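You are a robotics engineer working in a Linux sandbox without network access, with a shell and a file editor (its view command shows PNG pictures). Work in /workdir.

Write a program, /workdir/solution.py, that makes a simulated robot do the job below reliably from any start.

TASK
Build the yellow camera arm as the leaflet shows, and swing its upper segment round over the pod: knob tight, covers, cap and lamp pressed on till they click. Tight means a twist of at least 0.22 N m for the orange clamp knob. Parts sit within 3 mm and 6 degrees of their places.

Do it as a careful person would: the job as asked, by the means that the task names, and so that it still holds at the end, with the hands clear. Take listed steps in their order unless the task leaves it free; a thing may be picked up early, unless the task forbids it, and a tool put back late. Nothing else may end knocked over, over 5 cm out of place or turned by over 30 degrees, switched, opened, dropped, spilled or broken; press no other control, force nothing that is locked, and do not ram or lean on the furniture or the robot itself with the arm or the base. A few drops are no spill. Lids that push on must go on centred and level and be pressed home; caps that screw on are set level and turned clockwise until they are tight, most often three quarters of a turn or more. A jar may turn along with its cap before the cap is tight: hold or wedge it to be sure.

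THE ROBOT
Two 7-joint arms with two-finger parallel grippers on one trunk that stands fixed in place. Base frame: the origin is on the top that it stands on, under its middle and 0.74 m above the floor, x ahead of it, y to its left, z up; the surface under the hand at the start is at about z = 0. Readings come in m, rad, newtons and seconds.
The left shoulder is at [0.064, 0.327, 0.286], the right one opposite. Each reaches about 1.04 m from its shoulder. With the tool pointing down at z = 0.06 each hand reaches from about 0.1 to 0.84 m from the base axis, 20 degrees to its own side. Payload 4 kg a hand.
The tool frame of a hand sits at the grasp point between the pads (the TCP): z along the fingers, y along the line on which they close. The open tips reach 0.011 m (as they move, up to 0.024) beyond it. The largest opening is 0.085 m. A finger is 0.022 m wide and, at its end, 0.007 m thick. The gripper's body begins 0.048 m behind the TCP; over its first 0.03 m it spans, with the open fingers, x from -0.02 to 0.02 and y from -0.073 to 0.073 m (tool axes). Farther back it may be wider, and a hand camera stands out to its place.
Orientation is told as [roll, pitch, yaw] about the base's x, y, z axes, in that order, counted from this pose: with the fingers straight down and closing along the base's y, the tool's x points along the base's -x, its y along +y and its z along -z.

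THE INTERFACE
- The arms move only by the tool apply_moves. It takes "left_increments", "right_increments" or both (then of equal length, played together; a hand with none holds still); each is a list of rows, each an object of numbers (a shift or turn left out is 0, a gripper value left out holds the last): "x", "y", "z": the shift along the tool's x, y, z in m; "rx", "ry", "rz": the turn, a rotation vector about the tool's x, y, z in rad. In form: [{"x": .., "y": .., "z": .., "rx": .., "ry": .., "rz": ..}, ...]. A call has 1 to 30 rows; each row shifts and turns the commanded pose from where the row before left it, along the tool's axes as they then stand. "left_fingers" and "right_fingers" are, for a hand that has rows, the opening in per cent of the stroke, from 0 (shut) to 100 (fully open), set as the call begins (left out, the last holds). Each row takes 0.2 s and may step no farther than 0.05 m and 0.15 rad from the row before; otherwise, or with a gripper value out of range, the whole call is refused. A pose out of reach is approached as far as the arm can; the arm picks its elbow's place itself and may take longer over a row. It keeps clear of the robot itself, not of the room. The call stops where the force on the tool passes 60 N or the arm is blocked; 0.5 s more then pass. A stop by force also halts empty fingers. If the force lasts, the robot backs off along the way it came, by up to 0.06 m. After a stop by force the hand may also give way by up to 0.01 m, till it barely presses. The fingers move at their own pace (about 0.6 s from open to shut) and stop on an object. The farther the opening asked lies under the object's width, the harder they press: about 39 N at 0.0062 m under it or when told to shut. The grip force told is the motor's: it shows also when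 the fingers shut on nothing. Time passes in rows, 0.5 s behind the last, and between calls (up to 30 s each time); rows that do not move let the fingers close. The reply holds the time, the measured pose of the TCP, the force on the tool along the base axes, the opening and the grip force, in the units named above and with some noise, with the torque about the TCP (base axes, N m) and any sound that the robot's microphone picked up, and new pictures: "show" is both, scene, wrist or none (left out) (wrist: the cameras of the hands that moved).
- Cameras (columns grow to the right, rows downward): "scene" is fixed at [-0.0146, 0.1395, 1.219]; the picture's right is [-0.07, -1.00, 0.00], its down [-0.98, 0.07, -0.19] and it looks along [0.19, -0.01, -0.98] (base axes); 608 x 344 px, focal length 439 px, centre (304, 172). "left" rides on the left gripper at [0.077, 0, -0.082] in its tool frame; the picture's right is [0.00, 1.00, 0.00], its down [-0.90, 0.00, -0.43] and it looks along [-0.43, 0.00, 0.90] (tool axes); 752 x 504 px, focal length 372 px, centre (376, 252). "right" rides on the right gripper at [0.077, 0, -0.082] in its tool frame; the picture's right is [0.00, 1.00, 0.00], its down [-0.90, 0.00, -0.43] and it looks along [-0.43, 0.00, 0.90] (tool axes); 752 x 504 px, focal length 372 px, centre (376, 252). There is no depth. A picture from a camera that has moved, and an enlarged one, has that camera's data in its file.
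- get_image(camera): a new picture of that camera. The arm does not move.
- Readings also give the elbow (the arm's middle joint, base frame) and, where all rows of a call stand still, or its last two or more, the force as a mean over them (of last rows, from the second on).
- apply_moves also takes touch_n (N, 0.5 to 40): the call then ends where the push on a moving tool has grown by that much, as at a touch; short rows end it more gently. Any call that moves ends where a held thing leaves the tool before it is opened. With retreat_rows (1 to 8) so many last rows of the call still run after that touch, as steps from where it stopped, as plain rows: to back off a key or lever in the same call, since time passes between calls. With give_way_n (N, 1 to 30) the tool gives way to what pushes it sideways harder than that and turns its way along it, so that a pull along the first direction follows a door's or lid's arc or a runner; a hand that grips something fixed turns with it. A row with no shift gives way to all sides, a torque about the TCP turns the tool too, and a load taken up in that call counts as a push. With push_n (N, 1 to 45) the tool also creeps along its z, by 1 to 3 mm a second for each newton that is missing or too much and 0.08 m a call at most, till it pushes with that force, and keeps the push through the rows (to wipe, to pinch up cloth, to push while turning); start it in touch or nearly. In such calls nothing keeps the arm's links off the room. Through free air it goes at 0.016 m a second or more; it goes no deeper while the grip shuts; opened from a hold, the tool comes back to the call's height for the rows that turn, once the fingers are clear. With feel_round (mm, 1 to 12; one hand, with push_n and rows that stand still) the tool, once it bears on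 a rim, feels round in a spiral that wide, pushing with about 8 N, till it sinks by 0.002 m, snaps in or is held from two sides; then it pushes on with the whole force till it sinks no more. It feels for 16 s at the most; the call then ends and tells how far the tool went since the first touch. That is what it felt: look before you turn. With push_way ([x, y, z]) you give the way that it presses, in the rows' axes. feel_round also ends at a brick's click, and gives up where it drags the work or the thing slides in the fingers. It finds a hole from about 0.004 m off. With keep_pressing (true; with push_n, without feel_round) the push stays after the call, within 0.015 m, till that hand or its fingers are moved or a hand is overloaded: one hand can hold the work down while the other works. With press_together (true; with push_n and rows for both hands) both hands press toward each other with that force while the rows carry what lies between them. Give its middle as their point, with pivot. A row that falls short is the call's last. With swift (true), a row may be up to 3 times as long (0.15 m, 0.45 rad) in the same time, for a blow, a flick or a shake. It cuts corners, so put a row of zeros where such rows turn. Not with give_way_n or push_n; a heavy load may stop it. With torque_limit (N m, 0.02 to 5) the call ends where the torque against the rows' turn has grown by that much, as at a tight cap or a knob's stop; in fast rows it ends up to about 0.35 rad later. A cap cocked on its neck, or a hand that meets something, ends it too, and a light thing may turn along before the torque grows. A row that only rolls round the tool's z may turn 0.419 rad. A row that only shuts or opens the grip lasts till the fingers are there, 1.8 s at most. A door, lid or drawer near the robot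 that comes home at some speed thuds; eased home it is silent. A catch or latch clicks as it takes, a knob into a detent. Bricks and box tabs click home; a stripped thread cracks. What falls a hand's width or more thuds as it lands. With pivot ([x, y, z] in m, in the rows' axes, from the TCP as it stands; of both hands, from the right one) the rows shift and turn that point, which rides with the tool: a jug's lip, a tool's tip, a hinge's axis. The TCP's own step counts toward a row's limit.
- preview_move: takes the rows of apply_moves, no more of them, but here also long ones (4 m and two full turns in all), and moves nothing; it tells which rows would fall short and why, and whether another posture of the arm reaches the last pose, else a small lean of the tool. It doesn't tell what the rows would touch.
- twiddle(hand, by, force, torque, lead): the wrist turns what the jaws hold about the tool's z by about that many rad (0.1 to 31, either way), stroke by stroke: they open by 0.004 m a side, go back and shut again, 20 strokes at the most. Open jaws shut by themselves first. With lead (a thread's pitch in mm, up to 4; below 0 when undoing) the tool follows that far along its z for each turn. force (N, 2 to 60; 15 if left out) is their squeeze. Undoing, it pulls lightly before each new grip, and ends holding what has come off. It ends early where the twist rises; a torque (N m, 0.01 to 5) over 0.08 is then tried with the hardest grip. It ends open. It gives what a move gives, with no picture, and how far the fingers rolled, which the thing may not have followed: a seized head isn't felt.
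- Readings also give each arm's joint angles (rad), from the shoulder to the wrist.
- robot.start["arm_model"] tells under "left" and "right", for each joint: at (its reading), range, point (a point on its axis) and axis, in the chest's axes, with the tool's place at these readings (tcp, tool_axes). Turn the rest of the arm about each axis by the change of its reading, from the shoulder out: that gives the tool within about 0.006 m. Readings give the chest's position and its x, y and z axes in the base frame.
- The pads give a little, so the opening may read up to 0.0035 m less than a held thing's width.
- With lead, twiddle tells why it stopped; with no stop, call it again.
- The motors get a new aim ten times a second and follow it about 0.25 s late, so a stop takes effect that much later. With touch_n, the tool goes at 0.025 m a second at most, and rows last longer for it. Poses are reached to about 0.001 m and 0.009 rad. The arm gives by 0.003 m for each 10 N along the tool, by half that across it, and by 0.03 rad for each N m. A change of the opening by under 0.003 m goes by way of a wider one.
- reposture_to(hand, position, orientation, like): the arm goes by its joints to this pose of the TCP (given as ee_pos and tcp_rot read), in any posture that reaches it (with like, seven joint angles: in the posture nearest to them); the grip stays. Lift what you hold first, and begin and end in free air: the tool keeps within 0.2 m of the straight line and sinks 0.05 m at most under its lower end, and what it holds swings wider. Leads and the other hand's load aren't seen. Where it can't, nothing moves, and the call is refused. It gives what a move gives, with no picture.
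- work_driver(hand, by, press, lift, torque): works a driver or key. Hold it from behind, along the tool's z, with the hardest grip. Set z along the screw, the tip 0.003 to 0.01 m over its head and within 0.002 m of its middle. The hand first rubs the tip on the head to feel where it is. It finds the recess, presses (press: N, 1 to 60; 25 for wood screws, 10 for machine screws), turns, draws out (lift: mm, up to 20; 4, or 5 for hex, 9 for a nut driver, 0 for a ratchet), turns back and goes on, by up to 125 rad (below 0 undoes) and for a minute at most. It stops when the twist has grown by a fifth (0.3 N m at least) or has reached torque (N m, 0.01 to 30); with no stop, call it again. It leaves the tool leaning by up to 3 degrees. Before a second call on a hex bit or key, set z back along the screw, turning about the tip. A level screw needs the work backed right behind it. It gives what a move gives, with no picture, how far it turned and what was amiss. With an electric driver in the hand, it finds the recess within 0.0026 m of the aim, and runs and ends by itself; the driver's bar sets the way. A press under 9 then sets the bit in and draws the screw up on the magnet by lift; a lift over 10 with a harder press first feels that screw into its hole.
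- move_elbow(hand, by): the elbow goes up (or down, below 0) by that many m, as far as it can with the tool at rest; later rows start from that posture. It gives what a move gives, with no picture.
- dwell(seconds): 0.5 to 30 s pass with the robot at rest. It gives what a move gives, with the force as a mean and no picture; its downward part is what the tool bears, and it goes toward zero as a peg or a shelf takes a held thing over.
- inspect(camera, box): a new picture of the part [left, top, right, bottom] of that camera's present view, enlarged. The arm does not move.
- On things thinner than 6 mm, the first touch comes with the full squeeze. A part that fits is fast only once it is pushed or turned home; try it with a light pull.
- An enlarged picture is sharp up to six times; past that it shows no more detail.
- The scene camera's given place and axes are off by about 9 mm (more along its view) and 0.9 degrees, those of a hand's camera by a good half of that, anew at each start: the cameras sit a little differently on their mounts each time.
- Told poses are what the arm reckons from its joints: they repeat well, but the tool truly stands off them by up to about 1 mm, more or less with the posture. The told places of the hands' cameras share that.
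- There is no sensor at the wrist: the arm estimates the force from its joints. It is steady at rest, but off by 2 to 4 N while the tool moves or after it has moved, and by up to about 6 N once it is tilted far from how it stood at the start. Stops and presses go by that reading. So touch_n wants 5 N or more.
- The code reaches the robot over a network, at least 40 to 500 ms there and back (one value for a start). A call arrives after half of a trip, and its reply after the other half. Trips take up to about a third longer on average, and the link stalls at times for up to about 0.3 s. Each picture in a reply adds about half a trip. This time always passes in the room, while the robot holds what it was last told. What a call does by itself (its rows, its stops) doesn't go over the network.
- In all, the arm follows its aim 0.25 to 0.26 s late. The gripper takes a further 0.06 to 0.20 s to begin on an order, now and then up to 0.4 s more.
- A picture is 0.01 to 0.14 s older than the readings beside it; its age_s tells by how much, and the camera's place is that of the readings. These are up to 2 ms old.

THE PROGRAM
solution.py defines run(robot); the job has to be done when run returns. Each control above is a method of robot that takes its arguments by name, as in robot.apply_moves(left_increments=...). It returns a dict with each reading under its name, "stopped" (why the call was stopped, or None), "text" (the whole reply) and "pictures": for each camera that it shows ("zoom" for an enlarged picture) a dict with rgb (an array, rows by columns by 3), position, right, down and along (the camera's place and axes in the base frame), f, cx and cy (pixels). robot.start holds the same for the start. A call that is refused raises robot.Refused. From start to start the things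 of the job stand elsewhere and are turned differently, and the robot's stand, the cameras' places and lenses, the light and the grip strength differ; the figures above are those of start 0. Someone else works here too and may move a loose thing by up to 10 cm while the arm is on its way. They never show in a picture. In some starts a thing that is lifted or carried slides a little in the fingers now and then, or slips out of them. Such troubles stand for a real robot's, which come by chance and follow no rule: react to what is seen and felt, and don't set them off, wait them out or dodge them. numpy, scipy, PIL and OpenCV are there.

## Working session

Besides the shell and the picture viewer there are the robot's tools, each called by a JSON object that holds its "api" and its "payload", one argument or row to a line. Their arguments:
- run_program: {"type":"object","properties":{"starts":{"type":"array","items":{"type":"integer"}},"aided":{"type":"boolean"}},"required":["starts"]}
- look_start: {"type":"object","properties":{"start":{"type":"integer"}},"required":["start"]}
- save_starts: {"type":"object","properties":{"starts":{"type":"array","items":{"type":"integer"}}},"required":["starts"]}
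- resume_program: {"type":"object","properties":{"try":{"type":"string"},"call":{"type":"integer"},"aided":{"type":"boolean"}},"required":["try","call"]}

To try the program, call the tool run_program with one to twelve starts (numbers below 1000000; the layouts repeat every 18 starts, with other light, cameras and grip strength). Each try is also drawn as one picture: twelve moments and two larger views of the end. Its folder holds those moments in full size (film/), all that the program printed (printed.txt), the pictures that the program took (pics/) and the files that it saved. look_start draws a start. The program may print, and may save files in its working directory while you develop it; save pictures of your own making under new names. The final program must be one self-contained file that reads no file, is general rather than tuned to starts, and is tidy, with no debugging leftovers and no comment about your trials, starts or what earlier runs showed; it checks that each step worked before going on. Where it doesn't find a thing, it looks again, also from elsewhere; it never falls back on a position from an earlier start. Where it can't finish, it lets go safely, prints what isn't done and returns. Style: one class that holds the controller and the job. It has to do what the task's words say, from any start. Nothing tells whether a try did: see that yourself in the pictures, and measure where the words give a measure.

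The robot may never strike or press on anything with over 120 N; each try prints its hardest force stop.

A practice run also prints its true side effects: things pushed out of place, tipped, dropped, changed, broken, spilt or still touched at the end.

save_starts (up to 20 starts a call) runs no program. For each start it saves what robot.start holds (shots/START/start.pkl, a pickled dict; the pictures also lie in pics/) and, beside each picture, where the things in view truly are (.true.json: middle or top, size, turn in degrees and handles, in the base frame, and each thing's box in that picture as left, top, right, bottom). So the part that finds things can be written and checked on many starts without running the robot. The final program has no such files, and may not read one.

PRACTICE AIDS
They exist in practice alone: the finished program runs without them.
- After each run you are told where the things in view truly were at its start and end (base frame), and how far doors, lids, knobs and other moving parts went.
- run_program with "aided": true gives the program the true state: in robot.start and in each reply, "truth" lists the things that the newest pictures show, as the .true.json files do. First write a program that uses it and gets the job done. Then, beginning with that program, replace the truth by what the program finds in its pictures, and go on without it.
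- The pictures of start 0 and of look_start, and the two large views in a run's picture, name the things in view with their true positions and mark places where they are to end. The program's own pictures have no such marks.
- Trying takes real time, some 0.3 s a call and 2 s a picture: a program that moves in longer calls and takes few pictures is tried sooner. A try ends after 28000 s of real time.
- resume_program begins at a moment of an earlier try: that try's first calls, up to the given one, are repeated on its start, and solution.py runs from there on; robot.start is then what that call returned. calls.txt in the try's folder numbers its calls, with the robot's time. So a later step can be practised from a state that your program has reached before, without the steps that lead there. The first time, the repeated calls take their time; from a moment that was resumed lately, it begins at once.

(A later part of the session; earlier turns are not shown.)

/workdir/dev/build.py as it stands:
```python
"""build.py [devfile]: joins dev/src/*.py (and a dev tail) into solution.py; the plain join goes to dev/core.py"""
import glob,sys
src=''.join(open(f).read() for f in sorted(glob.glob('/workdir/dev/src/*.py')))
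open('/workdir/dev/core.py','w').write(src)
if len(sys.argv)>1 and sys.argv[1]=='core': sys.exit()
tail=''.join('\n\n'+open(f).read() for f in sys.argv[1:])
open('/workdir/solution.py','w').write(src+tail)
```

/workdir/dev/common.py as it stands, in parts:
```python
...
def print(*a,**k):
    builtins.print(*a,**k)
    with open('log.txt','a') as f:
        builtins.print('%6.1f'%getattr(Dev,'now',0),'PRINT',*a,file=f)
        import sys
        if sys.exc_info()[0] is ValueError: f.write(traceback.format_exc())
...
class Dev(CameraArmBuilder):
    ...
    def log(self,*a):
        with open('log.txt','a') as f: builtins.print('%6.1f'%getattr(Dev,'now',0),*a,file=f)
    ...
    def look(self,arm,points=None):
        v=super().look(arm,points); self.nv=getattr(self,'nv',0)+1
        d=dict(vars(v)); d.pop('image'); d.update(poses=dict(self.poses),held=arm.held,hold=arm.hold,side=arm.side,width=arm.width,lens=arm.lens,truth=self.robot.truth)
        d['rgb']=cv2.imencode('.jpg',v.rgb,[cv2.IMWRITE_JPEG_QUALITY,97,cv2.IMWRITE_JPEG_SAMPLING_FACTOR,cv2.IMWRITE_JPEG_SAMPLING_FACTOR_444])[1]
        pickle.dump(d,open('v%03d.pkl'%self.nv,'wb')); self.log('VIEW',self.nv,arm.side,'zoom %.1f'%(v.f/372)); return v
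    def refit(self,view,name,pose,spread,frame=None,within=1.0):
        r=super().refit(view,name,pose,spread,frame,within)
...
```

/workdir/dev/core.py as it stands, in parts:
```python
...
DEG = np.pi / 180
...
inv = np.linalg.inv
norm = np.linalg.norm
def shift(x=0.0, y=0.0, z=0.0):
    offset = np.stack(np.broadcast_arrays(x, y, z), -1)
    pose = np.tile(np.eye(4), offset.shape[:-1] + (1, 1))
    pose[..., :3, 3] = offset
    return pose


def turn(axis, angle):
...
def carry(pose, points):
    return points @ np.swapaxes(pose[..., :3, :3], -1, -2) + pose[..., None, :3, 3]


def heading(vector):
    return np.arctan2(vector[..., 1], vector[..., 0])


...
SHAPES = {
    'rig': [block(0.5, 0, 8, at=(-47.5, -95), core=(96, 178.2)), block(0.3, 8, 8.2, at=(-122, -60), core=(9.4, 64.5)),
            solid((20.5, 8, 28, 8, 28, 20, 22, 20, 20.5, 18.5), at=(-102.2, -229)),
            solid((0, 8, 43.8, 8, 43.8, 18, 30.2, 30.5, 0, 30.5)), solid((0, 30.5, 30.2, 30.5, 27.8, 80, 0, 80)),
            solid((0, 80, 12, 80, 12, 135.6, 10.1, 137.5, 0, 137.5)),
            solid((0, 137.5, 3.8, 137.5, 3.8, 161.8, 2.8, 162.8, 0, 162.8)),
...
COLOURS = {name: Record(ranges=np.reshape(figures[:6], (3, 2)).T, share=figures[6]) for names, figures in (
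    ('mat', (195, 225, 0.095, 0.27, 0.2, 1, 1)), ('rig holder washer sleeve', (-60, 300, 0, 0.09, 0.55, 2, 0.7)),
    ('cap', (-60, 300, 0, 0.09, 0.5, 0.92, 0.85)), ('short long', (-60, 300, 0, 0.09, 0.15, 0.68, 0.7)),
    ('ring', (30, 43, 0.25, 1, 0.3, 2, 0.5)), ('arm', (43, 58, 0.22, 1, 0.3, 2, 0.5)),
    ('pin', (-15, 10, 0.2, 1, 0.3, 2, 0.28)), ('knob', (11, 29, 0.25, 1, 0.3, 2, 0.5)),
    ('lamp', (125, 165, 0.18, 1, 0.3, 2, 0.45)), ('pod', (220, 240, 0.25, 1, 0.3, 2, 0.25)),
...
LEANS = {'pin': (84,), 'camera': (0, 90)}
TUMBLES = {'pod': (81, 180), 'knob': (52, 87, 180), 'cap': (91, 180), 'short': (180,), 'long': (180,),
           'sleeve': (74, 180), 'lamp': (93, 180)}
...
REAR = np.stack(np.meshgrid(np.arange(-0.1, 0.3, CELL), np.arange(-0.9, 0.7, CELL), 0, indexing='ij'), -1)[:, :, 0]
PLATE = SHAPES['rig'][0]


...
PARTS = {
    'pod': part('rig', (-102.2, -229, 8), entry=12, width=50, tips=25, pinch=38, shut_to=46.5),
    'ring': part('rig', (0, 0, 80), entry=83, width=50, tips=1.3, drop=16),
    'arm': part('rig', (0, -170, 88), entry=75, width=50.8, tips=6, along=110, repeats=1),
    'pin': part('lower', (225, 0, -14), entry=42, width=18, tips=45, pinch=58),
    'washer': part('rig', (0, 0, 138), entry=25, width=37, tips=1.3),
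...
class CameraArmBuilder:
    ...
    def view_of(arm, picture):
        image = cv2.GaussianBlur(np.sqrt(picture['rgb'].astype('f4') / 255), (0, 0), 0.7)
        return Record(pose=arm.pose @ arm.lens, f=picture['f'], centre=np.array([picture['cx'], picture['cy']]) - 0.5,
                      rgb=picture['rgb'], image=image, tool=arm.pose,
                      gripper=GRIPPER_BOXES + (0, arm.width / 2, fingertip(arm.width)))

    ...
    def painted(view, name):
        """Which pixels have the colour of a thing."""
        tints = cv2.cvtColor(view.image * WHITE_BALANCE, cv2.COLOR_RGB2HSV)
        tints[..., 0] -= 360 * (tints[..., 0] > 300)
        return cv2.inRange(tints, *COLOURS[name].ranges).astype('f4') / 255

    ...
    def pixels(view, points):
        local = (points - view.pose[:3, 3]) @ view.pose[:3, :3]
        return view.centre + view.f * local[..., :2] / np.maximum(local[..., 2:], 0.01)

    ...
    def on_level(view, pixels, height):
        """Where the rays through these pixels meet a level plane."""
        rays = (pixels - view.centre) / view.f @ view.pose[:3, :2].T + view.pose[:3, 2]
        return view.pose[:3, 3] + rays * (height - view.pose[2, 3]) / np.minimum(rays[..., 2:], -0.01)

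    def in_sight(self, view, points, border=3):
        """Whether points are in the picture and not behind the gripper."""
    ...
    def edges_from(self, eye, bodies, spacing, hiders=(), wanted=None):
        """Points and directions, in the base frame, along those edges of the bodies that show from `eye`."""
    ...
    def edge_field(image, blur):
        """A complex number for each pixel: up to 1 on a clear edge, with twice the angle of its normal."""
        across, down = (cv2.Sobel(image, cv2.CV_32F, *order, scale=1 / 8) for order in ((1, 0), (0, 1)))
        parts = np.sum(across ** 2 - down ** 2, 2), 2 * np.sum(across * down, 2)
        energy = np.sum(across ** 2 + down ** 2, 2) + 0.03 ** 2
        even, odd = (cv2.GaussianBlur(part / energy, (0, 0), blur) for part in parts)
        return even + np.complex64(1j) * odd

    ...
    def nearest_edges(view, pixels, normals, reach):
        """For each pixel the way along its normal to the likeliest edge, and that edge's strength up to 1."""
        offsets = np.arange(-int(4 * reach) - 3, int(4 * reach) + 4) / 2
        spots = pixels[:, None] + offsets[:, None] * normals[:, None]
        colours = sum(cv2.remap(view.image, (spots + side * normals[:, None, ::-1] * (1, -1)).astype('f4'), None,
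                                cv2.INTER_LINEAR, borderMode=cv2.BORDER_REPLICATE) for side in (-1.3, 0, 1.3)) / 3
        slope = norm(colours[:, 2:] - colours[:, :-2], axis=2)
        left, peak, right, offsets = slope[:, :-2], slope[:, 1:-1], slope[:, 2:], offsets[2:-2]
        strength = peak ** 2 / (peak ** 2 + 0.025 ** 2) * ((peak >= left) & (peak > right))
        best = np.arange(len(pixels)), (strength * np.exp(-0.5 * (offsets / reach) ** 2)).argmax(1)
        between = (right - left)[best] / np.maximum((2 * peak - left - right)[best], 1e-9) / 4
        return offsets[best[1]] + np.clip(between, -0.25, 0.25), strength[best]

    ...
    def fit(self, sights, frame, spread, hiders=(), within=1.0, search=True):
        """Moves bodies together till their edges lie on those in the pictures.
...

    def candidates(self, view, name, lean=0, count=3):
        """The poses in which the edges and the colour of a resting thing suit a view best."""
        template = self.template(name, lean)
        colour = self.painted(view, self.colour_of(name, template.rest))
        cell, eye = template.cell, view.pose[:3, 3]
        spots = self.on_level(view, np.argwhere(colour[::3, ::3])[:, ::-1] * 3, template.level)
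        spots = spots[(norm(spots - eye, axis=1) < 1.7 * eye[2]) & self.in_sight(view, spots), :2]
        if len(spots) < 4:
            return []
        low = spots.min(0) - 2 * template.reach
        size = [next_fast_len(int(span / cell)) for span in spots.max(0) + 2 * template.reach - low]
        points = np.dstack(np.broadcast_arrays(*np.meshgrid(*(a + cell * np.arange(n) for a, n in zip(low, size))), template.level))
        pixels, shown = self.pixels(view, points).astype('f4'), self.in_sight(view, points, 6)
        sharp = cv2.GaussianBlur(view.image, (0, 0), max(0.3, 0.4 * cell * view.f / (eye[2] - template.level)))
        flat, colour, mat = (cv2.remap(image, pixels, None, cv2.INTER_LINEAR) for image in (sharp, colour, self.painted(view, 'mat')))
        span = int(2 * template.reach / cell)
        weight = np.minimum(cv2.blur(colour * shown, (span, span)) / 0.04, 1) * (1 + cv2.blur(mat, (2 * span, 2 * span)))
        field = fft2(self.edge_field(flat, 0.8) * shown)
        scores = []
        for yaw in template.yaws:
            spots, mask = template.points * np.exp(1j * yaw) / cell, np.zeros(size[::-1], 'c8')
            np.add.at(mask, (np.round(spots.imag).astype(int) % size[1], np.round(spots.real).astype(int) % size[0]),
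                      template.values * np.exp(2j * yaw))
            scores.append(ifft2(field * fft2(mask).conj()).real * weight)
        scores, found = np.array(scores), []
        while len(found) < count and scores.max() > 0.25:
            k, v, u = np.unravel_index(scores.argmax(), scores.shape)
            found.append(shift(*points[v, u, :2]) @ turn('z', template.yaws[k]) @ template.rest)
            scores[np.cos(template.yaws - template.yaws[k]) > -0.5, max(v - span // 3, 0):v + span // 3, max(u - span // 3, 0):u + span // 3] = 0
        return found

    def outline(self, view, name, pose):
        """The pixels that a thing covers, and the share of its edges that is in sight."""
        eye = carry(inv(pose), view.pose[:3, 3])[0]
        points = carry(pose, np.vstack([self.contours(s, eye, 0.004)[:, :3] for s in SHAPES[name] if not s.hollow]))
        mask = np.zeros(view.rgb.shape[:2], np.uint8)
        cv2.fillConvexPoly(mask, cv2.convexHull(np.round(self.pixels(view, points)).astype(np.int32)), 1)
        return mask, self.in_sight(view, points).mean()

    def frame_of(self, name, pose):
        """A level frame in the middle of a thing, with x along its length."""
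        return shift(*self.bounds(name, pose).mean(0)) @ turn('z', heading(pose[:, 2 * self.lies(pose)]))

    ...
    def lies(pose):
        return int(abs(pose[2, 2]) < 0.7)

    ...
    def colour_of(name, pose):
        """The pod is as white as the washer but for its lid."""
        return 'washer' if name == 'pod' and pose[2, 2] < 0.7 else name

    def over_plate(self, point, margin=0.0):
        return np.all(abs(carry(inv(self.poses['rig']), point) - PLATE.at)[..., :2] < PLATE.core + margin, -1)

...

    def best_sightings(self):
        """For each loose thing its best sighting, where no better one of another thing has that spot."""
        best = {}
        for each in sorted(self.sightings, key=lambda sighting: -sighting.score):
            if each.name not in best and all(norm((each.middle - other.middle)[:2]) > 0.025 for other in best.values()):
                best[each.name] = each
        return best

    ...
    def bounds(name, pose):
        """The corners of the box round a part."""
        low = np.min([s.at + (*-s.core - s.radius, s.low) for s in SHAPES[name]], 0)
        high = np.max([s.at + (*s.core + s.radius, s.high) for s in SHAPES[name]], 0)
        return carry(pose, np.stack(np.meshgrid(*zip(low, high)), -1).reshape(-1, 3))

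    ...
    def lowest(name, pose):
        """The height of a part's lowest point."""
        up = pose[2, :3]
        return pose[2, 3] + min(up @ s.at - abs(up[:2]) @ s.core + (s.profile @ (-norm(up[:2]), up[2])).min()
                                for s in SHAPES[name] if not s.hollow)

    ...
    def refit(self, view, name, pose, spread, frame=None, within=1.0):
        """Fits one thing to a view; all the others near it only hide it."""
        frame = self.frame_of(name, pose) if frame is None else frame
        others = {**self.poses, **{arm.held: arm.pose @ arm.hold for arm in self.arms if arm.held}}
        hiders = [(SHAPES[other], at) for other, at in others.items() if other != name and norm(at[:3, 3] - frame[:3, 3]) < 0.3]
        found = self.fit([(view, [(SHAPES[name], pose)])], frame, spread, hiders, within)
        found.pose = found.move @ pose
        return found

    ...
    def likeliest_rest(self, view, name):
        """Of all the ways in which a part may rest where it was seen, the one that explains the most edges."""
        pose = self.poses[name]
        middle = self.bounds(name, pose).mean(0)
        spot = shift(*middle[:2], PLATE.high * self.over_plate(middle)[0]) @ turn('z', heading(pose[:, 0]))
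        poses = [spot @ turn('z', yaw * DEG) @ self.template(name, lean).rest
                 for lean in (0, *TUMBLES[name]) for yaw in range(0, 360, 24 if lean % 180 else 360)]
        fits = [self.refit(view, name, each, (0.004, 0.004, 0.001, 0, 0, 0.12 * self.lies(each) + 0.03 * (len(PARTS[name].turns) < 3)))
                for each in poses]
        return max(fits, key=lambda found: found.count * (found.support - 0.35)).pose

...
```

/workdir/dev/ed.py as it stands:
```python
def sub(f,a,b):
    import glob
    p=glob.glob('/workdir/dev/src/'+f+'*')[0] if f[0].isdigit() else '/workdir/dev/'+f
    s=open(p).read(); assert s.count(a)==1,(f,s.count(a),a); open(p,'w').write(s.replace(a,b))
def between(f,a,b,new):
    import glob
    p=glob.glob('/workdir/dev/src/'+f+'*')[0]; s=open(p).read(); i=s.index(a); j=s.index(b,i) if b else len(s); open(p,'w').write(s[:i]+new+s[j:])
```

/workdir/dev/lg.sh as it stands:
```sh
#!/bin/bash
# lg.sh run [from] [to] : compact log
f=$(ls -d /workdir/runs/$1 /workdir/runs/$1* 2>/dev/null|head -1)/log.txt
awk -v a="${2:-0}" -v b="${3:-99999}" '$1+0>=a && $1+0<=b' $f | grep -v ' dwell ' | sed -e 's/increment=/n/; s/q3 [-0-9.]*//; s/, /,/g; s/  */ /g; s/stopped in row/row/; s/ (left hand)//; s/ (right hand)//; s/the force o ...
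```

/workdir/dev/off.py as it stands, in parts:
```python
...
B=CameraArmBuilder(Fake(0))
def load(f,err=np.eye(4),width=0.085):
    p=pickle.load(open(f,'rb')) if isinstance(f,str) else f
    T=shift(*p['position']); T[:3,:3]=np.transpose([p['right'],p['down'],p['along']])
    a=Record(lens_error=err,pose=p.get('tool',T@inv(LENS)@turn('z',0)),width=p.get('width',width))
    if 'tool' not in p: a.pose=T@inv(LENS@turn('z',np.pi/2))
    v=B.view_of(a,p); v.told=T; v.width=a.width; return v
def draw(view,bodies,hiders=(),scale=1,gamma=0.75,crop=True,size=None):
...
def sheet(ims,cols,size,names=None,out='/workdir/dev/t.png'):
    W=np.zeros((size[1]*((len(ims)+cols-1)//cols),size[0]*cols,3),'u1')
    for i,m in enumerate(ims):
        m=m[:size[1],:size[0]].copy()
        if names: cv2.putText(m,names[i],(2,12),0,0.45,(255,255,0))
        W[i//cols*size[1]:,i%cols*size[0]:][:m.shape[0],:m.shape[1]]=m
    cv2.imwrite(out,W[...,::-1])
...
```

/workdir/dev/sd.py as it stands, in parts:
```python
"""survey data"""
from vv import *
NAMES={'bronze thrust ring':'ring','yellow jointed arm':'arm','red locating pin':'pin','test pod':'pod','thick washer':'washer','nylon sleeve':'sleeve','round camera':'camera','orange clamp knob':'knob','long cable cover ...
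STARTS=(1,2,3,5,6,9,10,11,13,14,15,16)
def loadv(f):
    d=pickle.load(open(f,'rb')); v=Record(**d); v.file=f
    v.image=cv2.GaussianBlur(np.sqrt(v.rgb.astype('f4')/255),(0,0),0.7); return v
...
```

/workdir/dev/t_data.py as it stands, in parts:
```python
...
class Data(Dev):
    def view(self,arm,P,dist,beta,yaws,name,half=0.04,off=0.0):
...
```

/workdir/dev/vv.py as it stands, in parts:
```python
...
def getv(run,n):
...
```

```bash
cd /workdir; grep -h "SWING\|fit upper\|fit lower\|===== \(swing\|knob\|cap\|sleeve\)" runs/023_start34/log.txt | cut -c1-110; W=130 dev/lg.sh 023_start34 255 300; for s in 19 21 24 26 28 29 31 32 35; do grep -h "SWING" runs/023_start$s/log.txt | cut -c13- | tr '\n' ' '; echo; done
```

```text
 207.4    fit lower [0.1, 0.4, -0.1, 0.0, 0.0, -0.1] sup 0.73 n 114 
 218.8 ===== swing #111
 246.5    fit upper [-0.1, 0.4, 0.0, 0.0, 0.0, -0.2] sup 0.88 n 480 
 257.9 SWING False [120.0, -0.0]
 257.9 ===== swing #127
 260.9    fit upper [-1.8, 0.5, 0.0, 0.0, 0.0, -0.2] sup 0.85 n 477 
 268.2 SWING False [120.0, -0.0]
 268.2 ===== swing #136
 271.1    fit upper [0.6, -0.3, 0.0, 0.0, 0.0, -0.0] sup 0.84 n 481 
 271.1 SWING True [120.19, 0.22]
 300.2 ===== knob #159
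 562.9 ===== cap #215
 591.9    fit upper [-3.6, -0.1, 0.4, 0.0, 0.0, -0.3] sup 0.59 n 343 
 618.4    fit upper [-0.5, 0.4, -1.3, 0.0, 0.0, -0.1] sup 0.84 n 363 
 647.5    fit lower [-1.1, -0.3, -0.6, 0.0, 0.0, -0.2] sup 0.73 n 235 
 659.4 ===== sleeve #277
 675.8    fit upper [0.7, 0.6, 1.9, 0.0, 0.0, -0.1] sup 0.75 n 207 
 255.2 #125 apply r n25 p [267.4,-349.1,151.3] w42.7 g23 F [-0.6,-0.5,-2.9] heard: click,click
 256.5 #126 apply r n1 fingers=65.88 p [267.4,-349.1,151.3] w56.9 g0 F [-0.9,-0.3,-3.5] 
 257.9 #127 apply r n4 p [267.4,-348.9,212.3] w56.9 g0 F [-0.2,-1.3,-3.0] 
 257.9 SWING False [120.0,-0.0]
 257.9 ===== swing #127
 258.9 #128 apply r n1 fingers=65.88 p [267.5,-348.8,211.9] w56.9 g0 F [1.3,-1.6,-1.8] 
 259.7 #129 apply r n1 p [267.1,-349.8,212.2] w56.9 g0 F [-1.3,-1.5,-3.0] 
 260.9 VIEW 20 right zoom 1.4
 260.9 fit upper [-1.8,0.5,0.0,0.0,0.0,-0.2] sup 0.85 n 477 
 262.9 #132 apply r n5 p [269.3,-348.0,152.0] w56.4 g0 F [1.4,-1.7,-0.8] 
 264.2 #133 apply r n1 fingers=42.35 p [269.2,-348.1,152.3] w43.2 g23 F [1.0,-2.1,-1.9] 
 265.6 #134 apply r n4 p [267.5,-349.0,152.7] w43.2 g23 F [0.2,-1.1,-1.1] 
 266.7 #135 apply r n1 fingers=65.88 p [267.2,-348.8,152.4] w56.9 g0 F [0.2,-0.6,-2.4] 
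 268.2 #136 apply r n4 p [267.2,-348.8,212.6] w56.9 g0 F [-2.1,-0.6,-2.3] 
 268.2 SWING False [120.0,-0.0]
 268.2 ===== swing #136
 269.1 #137 apply r n1 fingers=65.88 p [267.3,-348.8,212.8] w56.9 g0 F [-2.7,-0.9,-2.7] 
 270.0 #138 apply r n1 p [267.3,-348.8,212.8] w56.9 g0 F [-2.4,-1.4,-3.4] 
 271.1 VIEW 21 right zoom 1.4
 271.1 fit upper [0.6,-0.3,0.0,0.0,0.0,-0.0] sup 0.84 n 481 
 271.1 SWING True [120.19,0.22]
 271.1 ===== washer #140
 271.1 PLAN washer True [0.0,0.0] lean 0 ('right',0.1,0.0)
 272.6 #141 apply r n1 fingers=60.0 p [267.3,-348.8,212.7] w50.9 g0 F [-2.7,-1.4,-3.4] 
 274.5 #142 apply r n6 p [267.9,-348.7,413.1] w50.9 g0 F [-0.1,-1.6,-2.4] 
 278.9 #143 repos r p [185.3,59.0,99.4] w50.9 g0 F [-1.1,-2.1,-0.9] 
 280.0 VIEW 22 right zoom 4.0
 280.0 fit washer [0.4,0.9,0.0,0.0,0.0,0.0] sup 0.74 n 266 err [0.1,0.6,0.0] tilt 0
 281.4 #146 apply r n2 p [186.3,59.5,43.6] w50.9 g0 F [-1.8,-0.5,-3.4] 
 282.9 #147 apply r n4 touch_n=8.0 p [186.4,59.4,24.8] w50.9 g0 F [0.5,-0.1,0.3] 
 284.1 #148 apply r n1 fingers=0.0 p [186.4,59.2,24.6] w36.7 g29 F [0.2,-1.3,1.3] 
 285.6 #149 apply r n4 p [185.8,59.3,85.0] w36.7 g29 F [-1.8,-1.0,-0.9] 
 288.3 #150 apply r n9 p [337.0,-143.7,282.9] w36.7 g28 F [-0.9,0.8,-0.3] 
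 289.5 #151 apply r n2 p [336.7,-143.1,222.8] w36.7 g30 F [0.3,-1.9,-1.2] 
 290.6 VIEW 23 right zoom 2.0
 290.6 fit washer [-0.1,-0.0,-0.6,0.0,-0.2,0.0] sup 0.78 n 198 err [0.5,0.1,1.1] tilt 0
 290.6 fit rig [0.7,-0.3,0.6,0.0,0.0,0.0] sup 0.83 n 215 
 292.4 #154 apply r n4 p [350.6,-129.6,193.2] w36.7 g29 F [-2.1,-1.6,-1.6] 
 295.7 #155 apply r n13 touch_n=10.0 p [350.7,-129.5,163.0] w36.7 g29 F [-2.2,-4.3,7.0] 
 295.7 SEAT washer 0.2 [-0.3,0.2,0.2] tilt 0
 297.2 #156 apply r n1 fingers=55.29 p [350.6,-129.5,163.0] w47.5 g0 F [-0.5,-2.2,-0.9] 
 299.1 #157 apply r n6 p [335.8,-143.8,219.3] w47.5 g0 F [-1.0,-0.2,-0.2] 
 False [120.0, 0.0]  False [120.0, 0.0]  True [119.67, -0.13] 
 False [120.0, 0.0]  True [119.64, -0.14] 
 False [120.0, 0.0]  False [120.0, 0.0]  True [119.48, -0.31] 
 False [120.0, 0.0]  False [120.0, 0.0]  True [119.54, -0.31] 
 False [120.0, 0.0]  True [119.57, -0.13] 
 False [120.0, -0.0]  True [119.57, -0.39] 
 False [120.0, 0.0]  False [120.0, 0.0]  False [120.0, 0.0]  True [119.9, -0.13] 
 False [120.0, 0.0]  False [120.0, 0.0]  False [120.0, 0.0]  False [120.0, 0.0]  True [119.6, -0.28] 
 False [120.0, 0.0]  False [120.0, 0.0]  True [119.99, -0.2] 
```

```bash
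cd /workdir/dev; cat > d2.py <<'E'
from vv import *
for run in sys.argv[1:]:
    out=[]
    L=open(glob.glob('/workdir/runs/%s/log.txt'%run)[0]).read().split('\n'); step={}; s=''
    for l in L:
        w=l.split()
        if len(w)>2 and w[1]=='=====': s=w[2]
        if len(w)>2 and w[1]=='VIEW': step[int(w[2])]=s
    for n,s in step.items():
        if s in('washer','knob','cap'):
            d=pickle.load(open('/workdir/runs/%s/v%03d.pkl'%(run,n),'rb')); t=d['truth'].get('arm')
            if t: out.append('%s:%s'%(s[:2],[t[k] for k in t if 'turn' in k or 'yaw' in k]+[round(t['centre'][0]*1000)]))
    print(run,*out)
E
python3 d2.py 023_start34 023_start26 023_start29 023_start35; cd ..; W=170 dev/lg.sh 023_start34 300 563 | grep -v "apply r n1[0-9] p" | sed -n '1,32p;$p' | cut -c1-150;  W=170 dev/lg.sh 023_start34 520 563
```

```text
023_start34 wa:[-90.0, 350] wa:[-90.0, 350] wa:[-91.0, 349] kn:[-91.0, 349] kn:[-91.0, 349] kn:[-91.0, 349] ca:[-91.0, 349] ca:[-91.0, 349] ca:[-91.0, 349]
023_start26 wa:[-90.0, 450] wa:[-90.0, 450] wa:[-90.0, 450] kn:[-90.0, 450] kn:[-90.0, 450] kn:[-90.0, 450] kn:[-90.0, 450] kn:[-90.0, 450] kn:[-90.0, 450] kn:[-90.0, 450] ca:[-90.0, 450] ca:[-90.0, 450] ca:[-90.0, 450]
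023_start29 wa:[-90.0, 450] wa:[-90.0, 450] wa:[-90.0, 450] kn:[-90.0, 450] kn:[-90.0, 450] kn:[-91.0, 449] ca:[-91.0, 449] ca:[-91.0, 449] ca:[-91.0, 449]
023_start35 wa:[-90.0, 400] wa:[-90.0, 400] wa:[-90.0, 400] kn:[-90.0, 400] kn:[-90.0, 400] kn:[-90.0, 400] kn:[-90.0, 400] kn:[-90.0, 400] kn:[-90.0, 400] kn:[-90.0, 400] ca:[-90.0, 400] ca:[-90.0, 400] ca:[-90.0, 400]
 300.2 VIEW 24 right zoom 3.7
 300.2 fit washer [-0.4,0.5,0.2,0.0,0.0,0.0] sup 0.83 n 237 err [1.3,0.2,1.0] tilt 1
 300.2 ===== knob #159
 300.2 PLAN knob True [0.0,0.0] lean 0 ('left',0.9,0.0)
 301.8 #160 apply l n1 fingers=62.35 p [-66.6,704.8,267.1] w53.5 g0 F [0.6,0.3,0.0] 
 306.1 #161 repos r p [351.2,-551.3,242.4] w47.5 g0 F [-1.1,0.9,-2.2] 
 310.3 #162 repos r p [-66.8,-705.1,267.6] w47.5 g0 F [1.0,-0.6,-0.8] 
 313.3 #163 repos l p [245.6,649.1,300.6] w53.5 g0 F [-0.1,-0.6,-0.8] 
 316.3 #164 repos l p [392.7,394.7,332.3] w53.5 g0 F [0.4,1.2,0.6] 
 321.5 #165 repos l p [76.9,58.2,385.9] w53.5 g0 F [2.2,1.7,0.0] 
 324.1 #166 apply l n10 p [91.5,-177.9,106.4] w53.5 g0 F [0.3,1.2,0.8] 
 325.3 VIEW 25 left zoom 3.0
 325.3 fit knob [1.2,0.1,0.0,0.0,0.0,0.0] sup 0.66 n 283 err [0.3,-0.5,-0.5] tilt 0
 326.7 #169 apply l n2 p [94.5,-177.7,51.7] w53.5 g0 F [0.4,-0.4,0.7] 
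 328.2 #170 apply l n4 touch_n=8.0 p [94.1,-176.8,31.7] w53.5 g0 F [0.2,0.4,1.0] 
 329.9 #171 apply l n1 fingers=0.0 p [94.0,-176.8,31.6] w38.4 g29 F [0.0,0.0,0.6] 
 331.4 #172 apply l n4 p [94.2,-176.5,91.8] w38.4 g29 F [1.6,-0.8,-1.8] 
 333.5 #173 apply l n7 p [333.9,-120.3,229.7] w38.4 g29 F [-1.0,0.3,0.0] 
 334.7 VIEW 26 left zoom 1.5
 334.7 fit knob [-0.4,0.0,1.1,-0.0,0.2,-0.0] sup 0.74 n 209 err [-0.3,0.1,-0.0] tilt 1
 334.7 fit rig [-0.6,-0.6,-0.3,0.0,0.0,0.0] sup 0.70 n 85 
 336.4 #176 apply l n4 p [351.1,-130.0,202.1] w38.4 g28 F [0.2,0.6,0.4] 
 339.1 #177 apply l n10 touch_n=10.0 p [349.9,-129.8,186.2] w38.4 g29 F [0.0,-0.1,1.5] STOP row 10: touch
 339.1 SEAT knob 7.0 [-0.4,0.2,7.0] tilt 0
 340.2 #178 apply l n1 fingers=65.88 p [349.9,-129.8,186.1] w55.9 g0 F [0.2,-0.4,0.8] 
 342.1 #179 apply l n6 p [351.0,-130.5,187.2] w55.9 g0 F [-0.9,0.1,1.3] 
 350.7 #180 twidd l by=2.4 force=20.0 torque=0.32 lead=1.25 p [349.9,-130.3,186.7] w56.9 g0 F [0.9,0.8,0.1] ('q',[0.79,0.69,-0.41,1.32,0.28,1.18,1.0])
 354.9 #181 apply l n18 p [350.4,-129.7,187.5] w56.9 g0 F [0.9,0.3,0.0] 
 363.2 #182 twidd l by=2.4 force=20.0 torque=0.32 lead=1.25 p [350.0,-130.1,187.0] w56.9 g0 F [0.9,1.0,1.3] ('q',[0.74,0.71,-0.5,1.31,0.34,1.2,0.97]) 
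 367.5 #183 apply l n18 p [351.2,-129.8,185.7] w56.9 g0 F [0.2,1.2,0.1] 
 376.0 #184 twidd l by=2.4 force=20.0 torque=0.32 lead=1.25 p [349.5,-130.5,185.6] w56.9 g0 F [0.9,0.9,-0.5] ('q',[0.74,0.71,-0.5,1.31,0.35,1.2,0.96])
 380.4 #185 apply l n18 p [350.9,-129.8,184.9] w56.9 g0 F [0.5,0.6,1.3] 
 562.9 PLAN cap True [0.0,0.0] lean 0 ('right',2.8,40.0)
 522.3 #207 apply l n18 p [350.8,-129.7,180.8] w58.8 g0 F [0.9,-0.6,0.6] 
 530.8 #208 twidd l by=2.4 force=20.0 torque=0.32 lead=1.25 p [349.9,-130.2,180.2] w58.8 g0 F [0.3,0.3,0.4] ('q',[0.71,0.72,-0.54,1.32,0.38,1.19,0.94]) fingers rolled: 2.
 535.1 #209 apply l n18 p [350.2,-130.1,179.8] w58.8 g0 F [1.0,0.7,-0.5] 
 543.7 #210 twidd l by=2.4 force=20.0 torque=0.32 lead=1.25 p [350.2,-129.9,179.7] w58.3 g0 F [1.7,0.0,0.6] ('q',[0.72,0.73,-0.54,1.32,0.38,1.2,0.94]) fingers rolled: 2.4
 547.9 #211 apply l n18 p [350.1,-129.8,180.4] w58.3 g0 F [-0.4,0.3,0.5] 
 560.0 #212 twidd l by=2.4 force=20.0 torque=0.32 lead=1.25 p [350.6,-129.8,180.8] w58.3 g0 F [0.7,-0.9,0.5] ('q',[1.01,0.66,0.01,1.34,-0.01,1.15,-1.0]) STOP fingers roll
 561.7 #213 apply l n5 p [349.9,-129.1,241.2] w58.3 g0 F [1.0,-0.4,0.1] 
 562.9 VIEW 27 left zoom 2.9
 562.9 fit knob [-0.5,0.4,-1.0,0.0,0.0,0.0] sup 0.68 n 282 err [-0.0,0.0,-0.1] tilt 0
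 562.9 ===== cap #215
 562.9 PLAN cap True [0.0,0.0] lean 0 ('right',2.8,40.0)
```

```bash
cd /workdir/dev; grep -n "over_plate\|last_seen" src/*.py sim.py common.py | cut -c1-140; python3 - <<'E'
from ed import *
# masked edges
sub('40',"""rgb=picture['rgb'], image=image, tool=arm.pose,
""","""rgb=picture['rgb'], image=image, fresh=np.ones(image.shape[:2], 'f4'), tool=arm.pose,
""")
sub('40',"""        best = np.arange(len(pixels)), (strength""","""        strength *= cv2.remap(view.fresh, spots[:, 2:-2].astype('f4'), None, cv2.INTER_NEAREST, borderValue=1)
        best = np.arange(len(pixels)), (strength""")
sub('50',"""    def candidates(self, view, name, lean=0, count=3):
        \"\"\"The poses in which the edges and the colour of a resting thing suit a view best.\"\"\"
        template = self.template(name, lean)
        colour = self.painted(view, self.colour_of(name, template.rest))
        cell, eye = template.cell, view.pose[:3, 3]
        spots = self.on_level(view, np.argwhere(colour[::3, ::3])[:, ::-1] * 3, template.level)
        spots = spots[(norm(spots - eye, axis=1) < 1.7 * eye[2]) & self.in_sight(view, spots), :2]
""","""    def candidates(self, view, name, lean=0, count=3, deck=None):
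        \"\"\"The poses in which the edges and the colour of a thing, at rest on the bench or a deck, suit a view best.\"\"\"
        template, floor = self.template(name, lean), self.top_of(deck)
        colour = self.painted(view, self.colour_of(name, template.rest))
        cell, eye, level = template.cell, view.pose[:3, 3], floor + template.level
        spots = self.on_level(view, np.argwhere(colour[::3, ::3])[:, ::-1] * 3, level)
        spots = spots[(norm(spots - eye, axis=1) < 1.7 * eye[2]) & self.in_sight(view, spots) & self.over(deck, spots), :2]
""")
sub('50',"for a, n in zip(low, size))), template.level))","for a, n in zip(low, size))), level))")
sub('50',"(eye[2] - template.level)))","(eye[2] - level)))")
sub('50',"""        flat, colour, mat = (cv2.remap(image, pixels, None, cv2.INTER_LINEAR) for image in (sharp, colour, self.painted(view, 'mat')))
""","""        flat, colour, mat, fresh = (cv2.remap(image, pixels, None, cv2.INTER_LINEAR)
                                    for image in (sharp, colour, self.painted(view, 'mat'), view.fresh))
""")
sub('50',"""(1 + cv2.blur(mat, (2 * span, 2 * span)))
        field = fft2(self.edge_field(flat, 0.8) * shown)""","""(1 + cv2.blur(mat, (2 * span, 2 * span)))
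        weight *= self.over(deck, points)
        field = fft2(self.edge_field(flat, 0.8) * shown * fresh)""")
sub('50',"found.append(shift(*points[v, u, :2]) @","found.append(shift(*points[v, u, :2], floor) @")
between('50',"    def over_plate(","    def best_sightings",'''    def top_of(self, deck):
        """The height of the plate, of a segment of the yellow arm, or of the bench."""
        return self.poses[deck][2, 3] + SHAPES[deck][0].high if deck else 0.0

    def over(self, deck, points):
        if deck is None:
            return True
        s = SHAPES[deck][0]
        return norm(np.maximum(abs(carry(inv(self.poses[deck]), points) - s.at)[..., :2] - s.core, 0), axis=-1) < s.radius

    def floor_under(self, point):
        return max(self.top_of(deck) for deck in (None, *DECKS)
                   if deck is None or deck in self.poses and self.top_of(deck) < point[2] + 0.005 and self.over(deck, point))

    def sighting(self, view, name, pose, depth=0):
        """Fits a thing that rests near this pose, and scores it by its edges, its colour and what is round it."""
        middle, bottom = self.bounds(name, pose).mean(0), self.lowest(name, pose)
        floor = bottom if depth else self.floor_under(middle)
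        pose = shift(*(view.pose[:3, 3] - middle) * (floor - bottom) / (view.pose[2, 3] - middle[2])) @ pose
        spread, turned = 0.002 + 0.002 * (name == 'arm'), self.lies(pose) or SHAPES[name][0].core.any()
        found = self.fit([(view, [(SHAPES[name], pose)])], self.frame_of(name, pose),
                         (spread, spread, depth or 0.002 * self.lies(pose), 0, 0, 0.04 * turned),
                         self.others(name, middle) if depth else ())
        pose = found.move @ pose
        mask, shown = self.outline(view, name, pose)
        around = cv2.dilate(mask, np.ones((9, 9), np.uint8)) - mask
        colour = self.colour_of(name, pose)
        colour = min(1, cv2.mean(self.painted(view, colour), mask)[0] / COLOURS[colour].share)
        ground = max(cv2.mean(self.painted(view, 'arm' if floor > 0.05 else 'mat'), around)[0], 0.5 * (floor > 0))
        return Record(name=name, pose=pose, middle=self.bounds(name, pose).mean(0),
                      score=found.support * colour * shown * (0.5 + 0.5 * ground))

    def others(self, name, point):
        """The shapes and poses of the other things near a point."""
        poses = {**self.poses, **{arm.held: arm.pose @ arm.hold for arm in self.arms if arm.held}}
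        return [(SHAPES[other], pose) for other, pose in poses.items() if other != name and norm(pose[:3, 3] - point) < 0.3]

    def hunt(self, view, name):
        """Sightings of a part that may have fallen: into its place, or anyhow and anywhere but on a known edge."""
        spec, eye, known = PARTS[name], view.pose[:3, 3], np.zeros(view.fresh.shape, 'f4')
        for other in self.poses.keys() - {name}:
            points = self.edges_from(eye, [(SHAPES[other], self.poses[other])], 0.002)[:, :3]
            known[tuple(np.round(self.pixels(view, points[self.in_sight(view, points)])).astype(int).T[::-1])] = 1
        masked = Record(**{**vars(view), 'fresh': 1 - cv2.dilate(known, cv2.getStructuringElement(cv2.MORPH_ELLIPSE, (7, 7)))})
        seen = [self.sighting(masked, name, pose) for deck in (None, *self.poses.keys() & DECKS[1:])
                for lean in LEANS.get(name, (0,)) + TUMBLES.get(name, ())
                for pose in self.candidates(masked, name, lean, 2 if deck else 5, deck)]
        place = self.poses[spec.base] @ spec.place
        seen += [self.sighting(view, name, shift(z=height) @ place, 0.002) for height in np.arange(spec.proud, spec.entry, 0.008)]
        return seen

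''')
sub('20',"PLATE = SHAPES['rig'][0]\n","DECKS = ('rig', 'lower', 'upper')\n")
sub('60',"""        others = {**self.poses, **{arm.held: arm.pose @ arm.hold for arm in self.arms if arm.held}}
        hiders = [(SHAPES[other], at) for other, at in others.items() if other != name and norm(at[:3, 3] - frame[:3, 3]) < 0.3]
        found = self.fit([(view, [(SHAPES[name], pose)])], frame, spread, hiders, within)
""","""        found = self.fit([(view, [(SHAPES[name], pose)])], frame, spread, self.others(name, frame[:3, 3]), within)
""")
sub('60',"PLATE.high * self.over_plate(middle)[0])","self.floor_under(middle))")
sub('vv.py',"; return v\n","; v.fresh=np.ones(v.rgb.shape[:2],'f4'); return v\n")
E
python3 build.py core; cat > d3.py <<'E'
"""lost-part views: best true and best phantom scores"""
from vv import *
import re
from multiprocessing import Pool
jobs=[]
for f in sorted(glob.glob('/workdir/runs/02[0-9]*/log.txt')):
    run=f.split('/')[-2]; lost=None; k=0; L=open(f).read().split('\n')
    if sys.argv[1:] and not any(a in run for a in sys.argv[1:]): continue
    for i,l in enumerate(L):
        w=l.split()
        if len(w)<3: continue
        if w[1]=='LOSE': lost=w[2]; k=0
        if w[1]=='=====' and w[2]!=lost: lost=None; 
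        if w[1]=='VIEW' and lost and 'SEEN' in L[i+1]:
            k+=1
            if k<=2: jobs.append((run,int(w[2]),lost))
from collections import Counter
c=Counter(); J=[]
for j in jobs:
    c[j[0],j[2]]+=1
    if c[j[0],j[2]]<=5: J.append(j)
def f(j):
    run,n,name=j; v=getv(run,n); B.poses=dict(v.poses); t=v.truth.get(name); B.last_seen={name:0}; t0=time.time()
    S=B.hunt(v,name); ok=lambda s:t and norm((s.middle-t['centre'])[:2])<0.02+0.02*(name=='arm') and abs(s.middle[2]-t['centre'][2])<0.02
    a=max([s for s in S if ok(s)],key=lambda s:s.score,default=None); b=max([s for s in S if not ok(s)],key=lambda s:s.score,default=None)
    return '%s %d %s: %s | true %s | ph %s  %.0fs'%(run[1:3]+run[9:],n,name,t and t['tilt'],a and '%.2f@%.0f'%(a.score,np.arccos(np.clip(a.pose[2,2],-1,1))/DEG),b and '%.2f %s'%(b.score,np.round(carry(inv(B.poses['rig']),b.middle)[0]*1000).astype(int).tolist() if b.score>0.28 else ''),time.time()-t0)
with Pool(2) as p:
    for r in p.imap(f,J): print(r)
E
timeout 550 python3 d3.py
```

```text
src/30_motion.py:14:        self.last_seen = {}
src/50_finding.py:70:    def over_plate(self, point, margin=0.0):
src/50_finding.py:76:        raised = self.over_plate(middle)[0]
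src/50_finding.py:102:        self.last_seen[name] = middle
src/50_finding.py:112:                for lean in LEANS.get(name, (0,)) + TUMBLES.get(name, ()) * (name in self.last_seen)
src/50_finding.py:114:        seen = [each for each in seen if each.score > (0.3 if each.name in self.last_seen else 0.38)]
src/50_finding.py:184:        spots, near = carry(self.poses['rig'], SURVEY), self.last_seen.get(name)
src/60_handling.py:170:        spot = shift(*middle[:2], PLATE.high * self.over_plate(middle)[0]) @ turn('z', heading(pose[:, 0]))
src/60_handling.py:180:        tumbled = name in TUMBLES and name in self.last_seen
sim.py:50:            balls=s.load_balls(name,p); up=s.over_plate(balls[:,:3],0.0)
sim.py:58:        if name in s.poses and name not in s.last_seen and s.rng.random()<s.pm:
sim.py:66:        if P[2,3]<0.07 and not s.over_plate(P[:3,3])[0]: P=shift(z=-s.lowest(arm.held,P))@Pmultiprocessing.pool.RemoteTraceback: 
"""
Traceback (most recent call last):
  File "/workdir/dev/d3.py", line 24, in f
    S=B.hunt(v,name); ok=lambda s:t and norm((s.middle-t['centre'])[:2])<0.02+0.02*(name=='arm') and abs(s.middle[2]-t['centre'][2])<0.02
  File "/workdir/dev/core.py", line 874, in hunt
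    place = self.poses[spec.base] @ spec.place
            ~~~~~~~~~~^^^^^^^^^^^
KeyError: 'upper'
"""

The above exception was the direct cause of the following exception:

Traceback (most recent call last):
  File "/workdir/dev/d3.py", line 28, in <module>
    for r in p.imap(f,J): print(r)
             ~~~~~~^^^^^
KeyError: 'upper'
```

```bash
cd /workdir/dev; sed -i "s/B.last_seen={name:0}; t0=time.time()/B.last_seen={name:0}; t0=time.time(); B.poses.setdefault(PARTS[name].base,shift(5,5))/" d3.py; timeout 560 python3 d3.py
```

```text
201 8 cap: 180 | true 0.62@0 | ph 0.36 [85, -421, 19]  1s
201 11 cap: 180 | true 0.85@180 | ph 0.04   0s
201 14 short: 180 | true 0.93@0 | ph 0.36 [-358, -81, 6]  0s
201 17 knob: 87 | true 0.38@87 | ph 0.07   0s
201 18 knob: 87 | true 0.54@52 | ph 0.09   0s
201 20 knob: 87 | true 0.55@52 | ph 0.12   0s
201 21 knob: 87 | true 0.58@52 | ph 0.15   1s
201 23 knob: 87 | true 0.52@52 | ph 0.14   0s
201 29 sleeve: 74 | true 0.80@74 | ph 0.15   1s
201 32 sleeve: 74 | true 0.77@74 | ph 0.25   1s
201 36 sleeve: 180 | true 0.73@180 | ph 0.07   0s
201 39 lamp: 94 | true 0.64@93 | ph 0.00   0s
201 41 lamp: 94 | true 0.81@93 | ph 0.21   0s
201 43 lamp: 94 | true 0.84@93 | ph 0.25   0s
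201 45 lamp: 94 | true 0.54@93 | ph 0.01   0s
201 48 pod: 81 | true 0.35@81 | ph 0.15   0s
201 49 pod: 81 | true 0.35@180 | ph 0.16   1s
2011 8 cap: 92 | true 0.43@91 | ph 0.06   0s
2011 11 short: 180 | true 0.83@180 | ph 0.34 [-92, 318, 6]  0s
2011 14 knob: 85 | true 0.39@52 | ph 0.09   0s
2011 17 sleeve: 74 | true 0.57@74 | ph 0.14   0s
2011 20 lamp: 94 | true 0.35@93 | ph 0.00   0s
2011 22 pod: 0 | true 0.78@0 | ph 0.25   1s
2011 25 pod: 81 | true 0.26@81 | ph 0.09   0s
2011 26 pod: 81 | true 0.17@180 | ph 0.19   1s
2111 39 ring: 0 | true 0.83@0 | ph 0.01   0s
2111 45 arm: 0 | true 0.70@0 | ph 0.31 [-266, -174, 33]  0s
2111 62 knob: 0 | true 0.74@0 | ph 0.06   1s
2111 70 cap: 0 | true 0.88@0 | ph 0.25   1s
2111 78 short: 180 | true 0.89@0 | ph 0.58 [237, 436, 7]  1s
2111 82 short: 0 | true 0.78@0 | ph 0.30 [-404, -104, 7]  1s
2111 93 sleeve: 74 | true 0.70@74 | ph 0.32 [-6, -632, 18]  1s
2111 99 sleeve: 0 | true 0.65@0 | ph 0.14   1s
2319 13 arm: 0 | true 0.73@0 | ph 0.33 [-241, -310, 32]  0s
2319 21 pin: 84 | true 0.63@84 | ph 0.36 [-118, 413, 7]  0s
2319 39 short: 180 | true 0.85@0 | ph 0.16   1s
2319 40 short: 180 | true None | ph 0.29 [90, -326, 6]  1s
2319 45 short: 180 | true 0.90@0 | ph 0.22   1s
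2319 49 short: 0 | true 0.85@0 | ph 0.26   1s
2319 52 short: 0 | true 0.89@0 | ph 0.18   1s
2319 64 camera: 90 | true 0.76@90 | ph 0.38 [-175, 172, 44]  0s
2321 13 arm: 0 | true 0.74@0 | ph 0.32 [-1, -366, 32]  1s
2321 28 knob: 0 | true 0.69@0 | ph 0.11   1s
2323 15 arm: 0 | true 0.74@0 | ph 0.35 [-238, 373, 32]  0s
2323 17 arm: 0 | true 0.78@0 | ph 0.34 [-238, 376, 32]  0s
2323 19 arm: 0 | true 0.76@0 | ph 0.35 [-237, 375, 32]  0s
2323 21 arm: 0 | true 0.77@0 | ph 0.35 [-234, 378, 32]  0s
2323 23 arm: 0 | true 0.75@0 | ph 0.35 [-237, 376, 32]  0s
2324 18 pin: 84 | true 0.74@84 | ph 0.36 [-163, 249, 7]  0s
2324 39 long: 0 | true 0.70@0 | ph 0.43 [24, 422, 6]  1s
2326 18 pin: 84 | true 0.60@84 | ph 0.40 [-213, -480, 7]  0s
2326 31 knob: 0 | true 0.86@0 | ph 0.10   1s
2328 34 long: 0 | true 0.89@0 | ph 0.42 [-219, 69, 6]  1s
2329 14 arm: 0 | true 0.75@0 | ph 0.38 [-309, -343, 32]  1s
2332 15 arm: 0 | true 0.65@0 | ph 0.26   1s
2332 18 arm: 0 | true 0.64@0 | ph 0.27   0s
2332 47 sleeve: 74 | true 0.67@74 | ph 0.23   1s
2332 51 sleeve: 0 | true 0.67@0 | ph 0.19   1s
2335 27 knob: 0 | true 0.81@0 | ph 0.07   1s
2335 36 short: 0 | true 0.93@0 | ph 0.34 [110, -406, 6]  1s
2354 8 pod: 80 | true 0.27@180 | ph 0.19   1s
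2354 9 pod: 80 | true 0.31@180 | ph 0.26   1s
2354 16 pod: 80 | true 0.26@180 | ph 0.16   1s
2354 17 pod: 80 | true 0.75@81 | ph 0.19   1s
2354 24 pod: 80 | true 0.25@180 | ph 0.15   1s
2354 65 cap: 0 | true 0.69@0 | ph 0.54 [-459, -129, 19]  1s
2354 72 short: 0 | true 0.84@0 | ph 0.39 [108, -169, 6]  1s
2354 73 short: 0 | true 0.90@0 | ph 0.42 [-460, -134, 6]  1s
2354 80 short: 0 | true 0.00@0 | ph 0.27   1s
2354 81 short: 0 | true 0.00@0 | ph 0.26   1s
2354 88 short: 0 | true 0.73@0 | ph 0.26   1s
```

```bash
cd /workdir/dev; cat > d4.py <<'E'
from vv import *
ims=[];names=[]
for a in sys.argv[1:]:
    run,n,name=a.split(':'); v=getv(run,int(n)); B.poses=dict(v.poses); t=v.truth.get(name); c=np.array(t['centre'])
    lean=min(TUMBLES[name],key=lambda l:abs(l-t['tilt'])); T=B.template(name,lean)
    best=max((B.fit([(v,[(SHAPES[name],p)])],B.frame_of(name,p),(0.003,0.003,0.001,0,0,0.1)) for p in [shift(*c[:2])@turn('z',y*DEG)@T.rest for y in range(0,360,15)] for _ in [setattr(B,'p',p)]),key=lambda f:f.support)
    S=[]
    for y in range(0,360,15):
        p=shift(*c[:2])@turn('z',y*DEG)@T.rest; f=B.fit([(v,[(SHAPES[name],p)])],B.frame_of(name,p),(0.003,0.003,0.001,0,0,0.1)); S.append((f.support,f.move@p))
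    sup,p=max(S,key=lambda s:s[0]); s=B.sighting(v,name,p); mask,shown=B.outline(v,name,p); col=B.colour_of(name,p)
    print(a,'sup %.2f score %.2f share %.2f level %.0f'%(sup,s.score,cv2.mean(B.painted(v,col),mask)[0],T.level*1000), 'off-axis %.0f'%(np.arctan2(norm((v.pose[:3,3]-c)[:2]),v.pose[2,3])/DEG),[ (np.round((B.bounds(name,q).mean(0)-c)[:2]*1000).tolist(),round(float((heading(q[:,2])-heading(p[:,2]))/DEG))) for q in B.candidates(v,name,lean,8) if norm((B.bounds(name,q).mean(0)-c)[:2])<0.03])
    ims.append(draw(v,[(SHAPES[name],p)],size=(250,250))); names.append(a)
T=B.template('pod',81); im=np.zeros((250,250,3),'u1')
for z,w in zip(T.points,abs(T.values)): cv2.circle(im,(int(125+z.real*3500),int(125+z.imag*3500)),2,(int(40+215*w/abs(T.values).max()),)*3,-1)
sheet(ims+[im],6,(250,250),names+['t'])
E
python3 d4.py 023_start54:8:pod 023_start54:9:pod 023_start54:16:pod 023_start54:17:pod 020_start1:48:pod 020_start11:25:pod 020_start11:26:pod 020_start1:17:knob 020_start11:14:knob 020_start11:20:lamp 020_start11:8:cap
```

```text
023_start54:8:pod sup 0.78 score 0.72 share 0.85 level 44 off-axis 13 []
023_start54:9:pod sup 0.82 score 0.75 share 0.81 level 44 off-axis 20 []
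023_start54:16:pod sup 0.83 score 0.74 share 0.82 level 44 off-axis 15 [([5.0, -2.0], 91)]
023_start54:17:pod sup 0.84 score 0.78 share 0.81 level 44 off-axis 17 []
020_start1:48:pod sup 0.92 score 0.89 share 0.92 level 44 off-axis 5 [([0.0, -4.0], -94), ([2.0, -4.0], -267)]
020_start11:25:pod sup 0.70 score 0.67 share 0.94 level 44 off-axis 9 [([2.0, -0.0], 98), ([2.0, 3.0], -97)]
020_start11:26:pod sup 0.60 score 0.32 share 0.62 level 44 off-axis 43 []
020_start1:17:knob sup 0.77 score 0.64 share 0.89 level 35 off-axis 6 [([-0.0, -17.0], 179), ([1.0, 10.0], -1), ([13.0, -17.0], 187), ([15.0, 17.0], -8), ([-16.0, -15.0], 179), ([29.0, 7.0], 269), ([-14.0, 16.0], 67)]
020_start11:14:knob sup 0.66 score 0.55 share 0.87 level 35 off-axis 22 [([-2.0, 21.0], -175), ([11.0, 26.0], -183), ([10.0, -6.0], 5), ([4.0, 12.0], 5), ([25.0, -5.0], 27), ([-18.0, 14.0], -168), ([6.0, -6.0], -175), ([-13.0, 6.0], 5)]
020_start11:20:lamp sup 0.76 score 0.72 share 0.66 level 18 off-axis 7 [([-2.0, 2.0], -90), ([-7.0, -4.0], 97), ([15.0, 8.0], 82), ([8.0, -2.0], -98), ([-9.0, 17.0], 180), ([-16.0, -9.0], -90), ([3.0, 3.0], 82), ([11.0, 10.0], -90)]
020_start11:8:cap sup 0.71 score 0.43 share 0.54 level 31 off-axis 21 [([-2.0, 0.0], -182)]
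```

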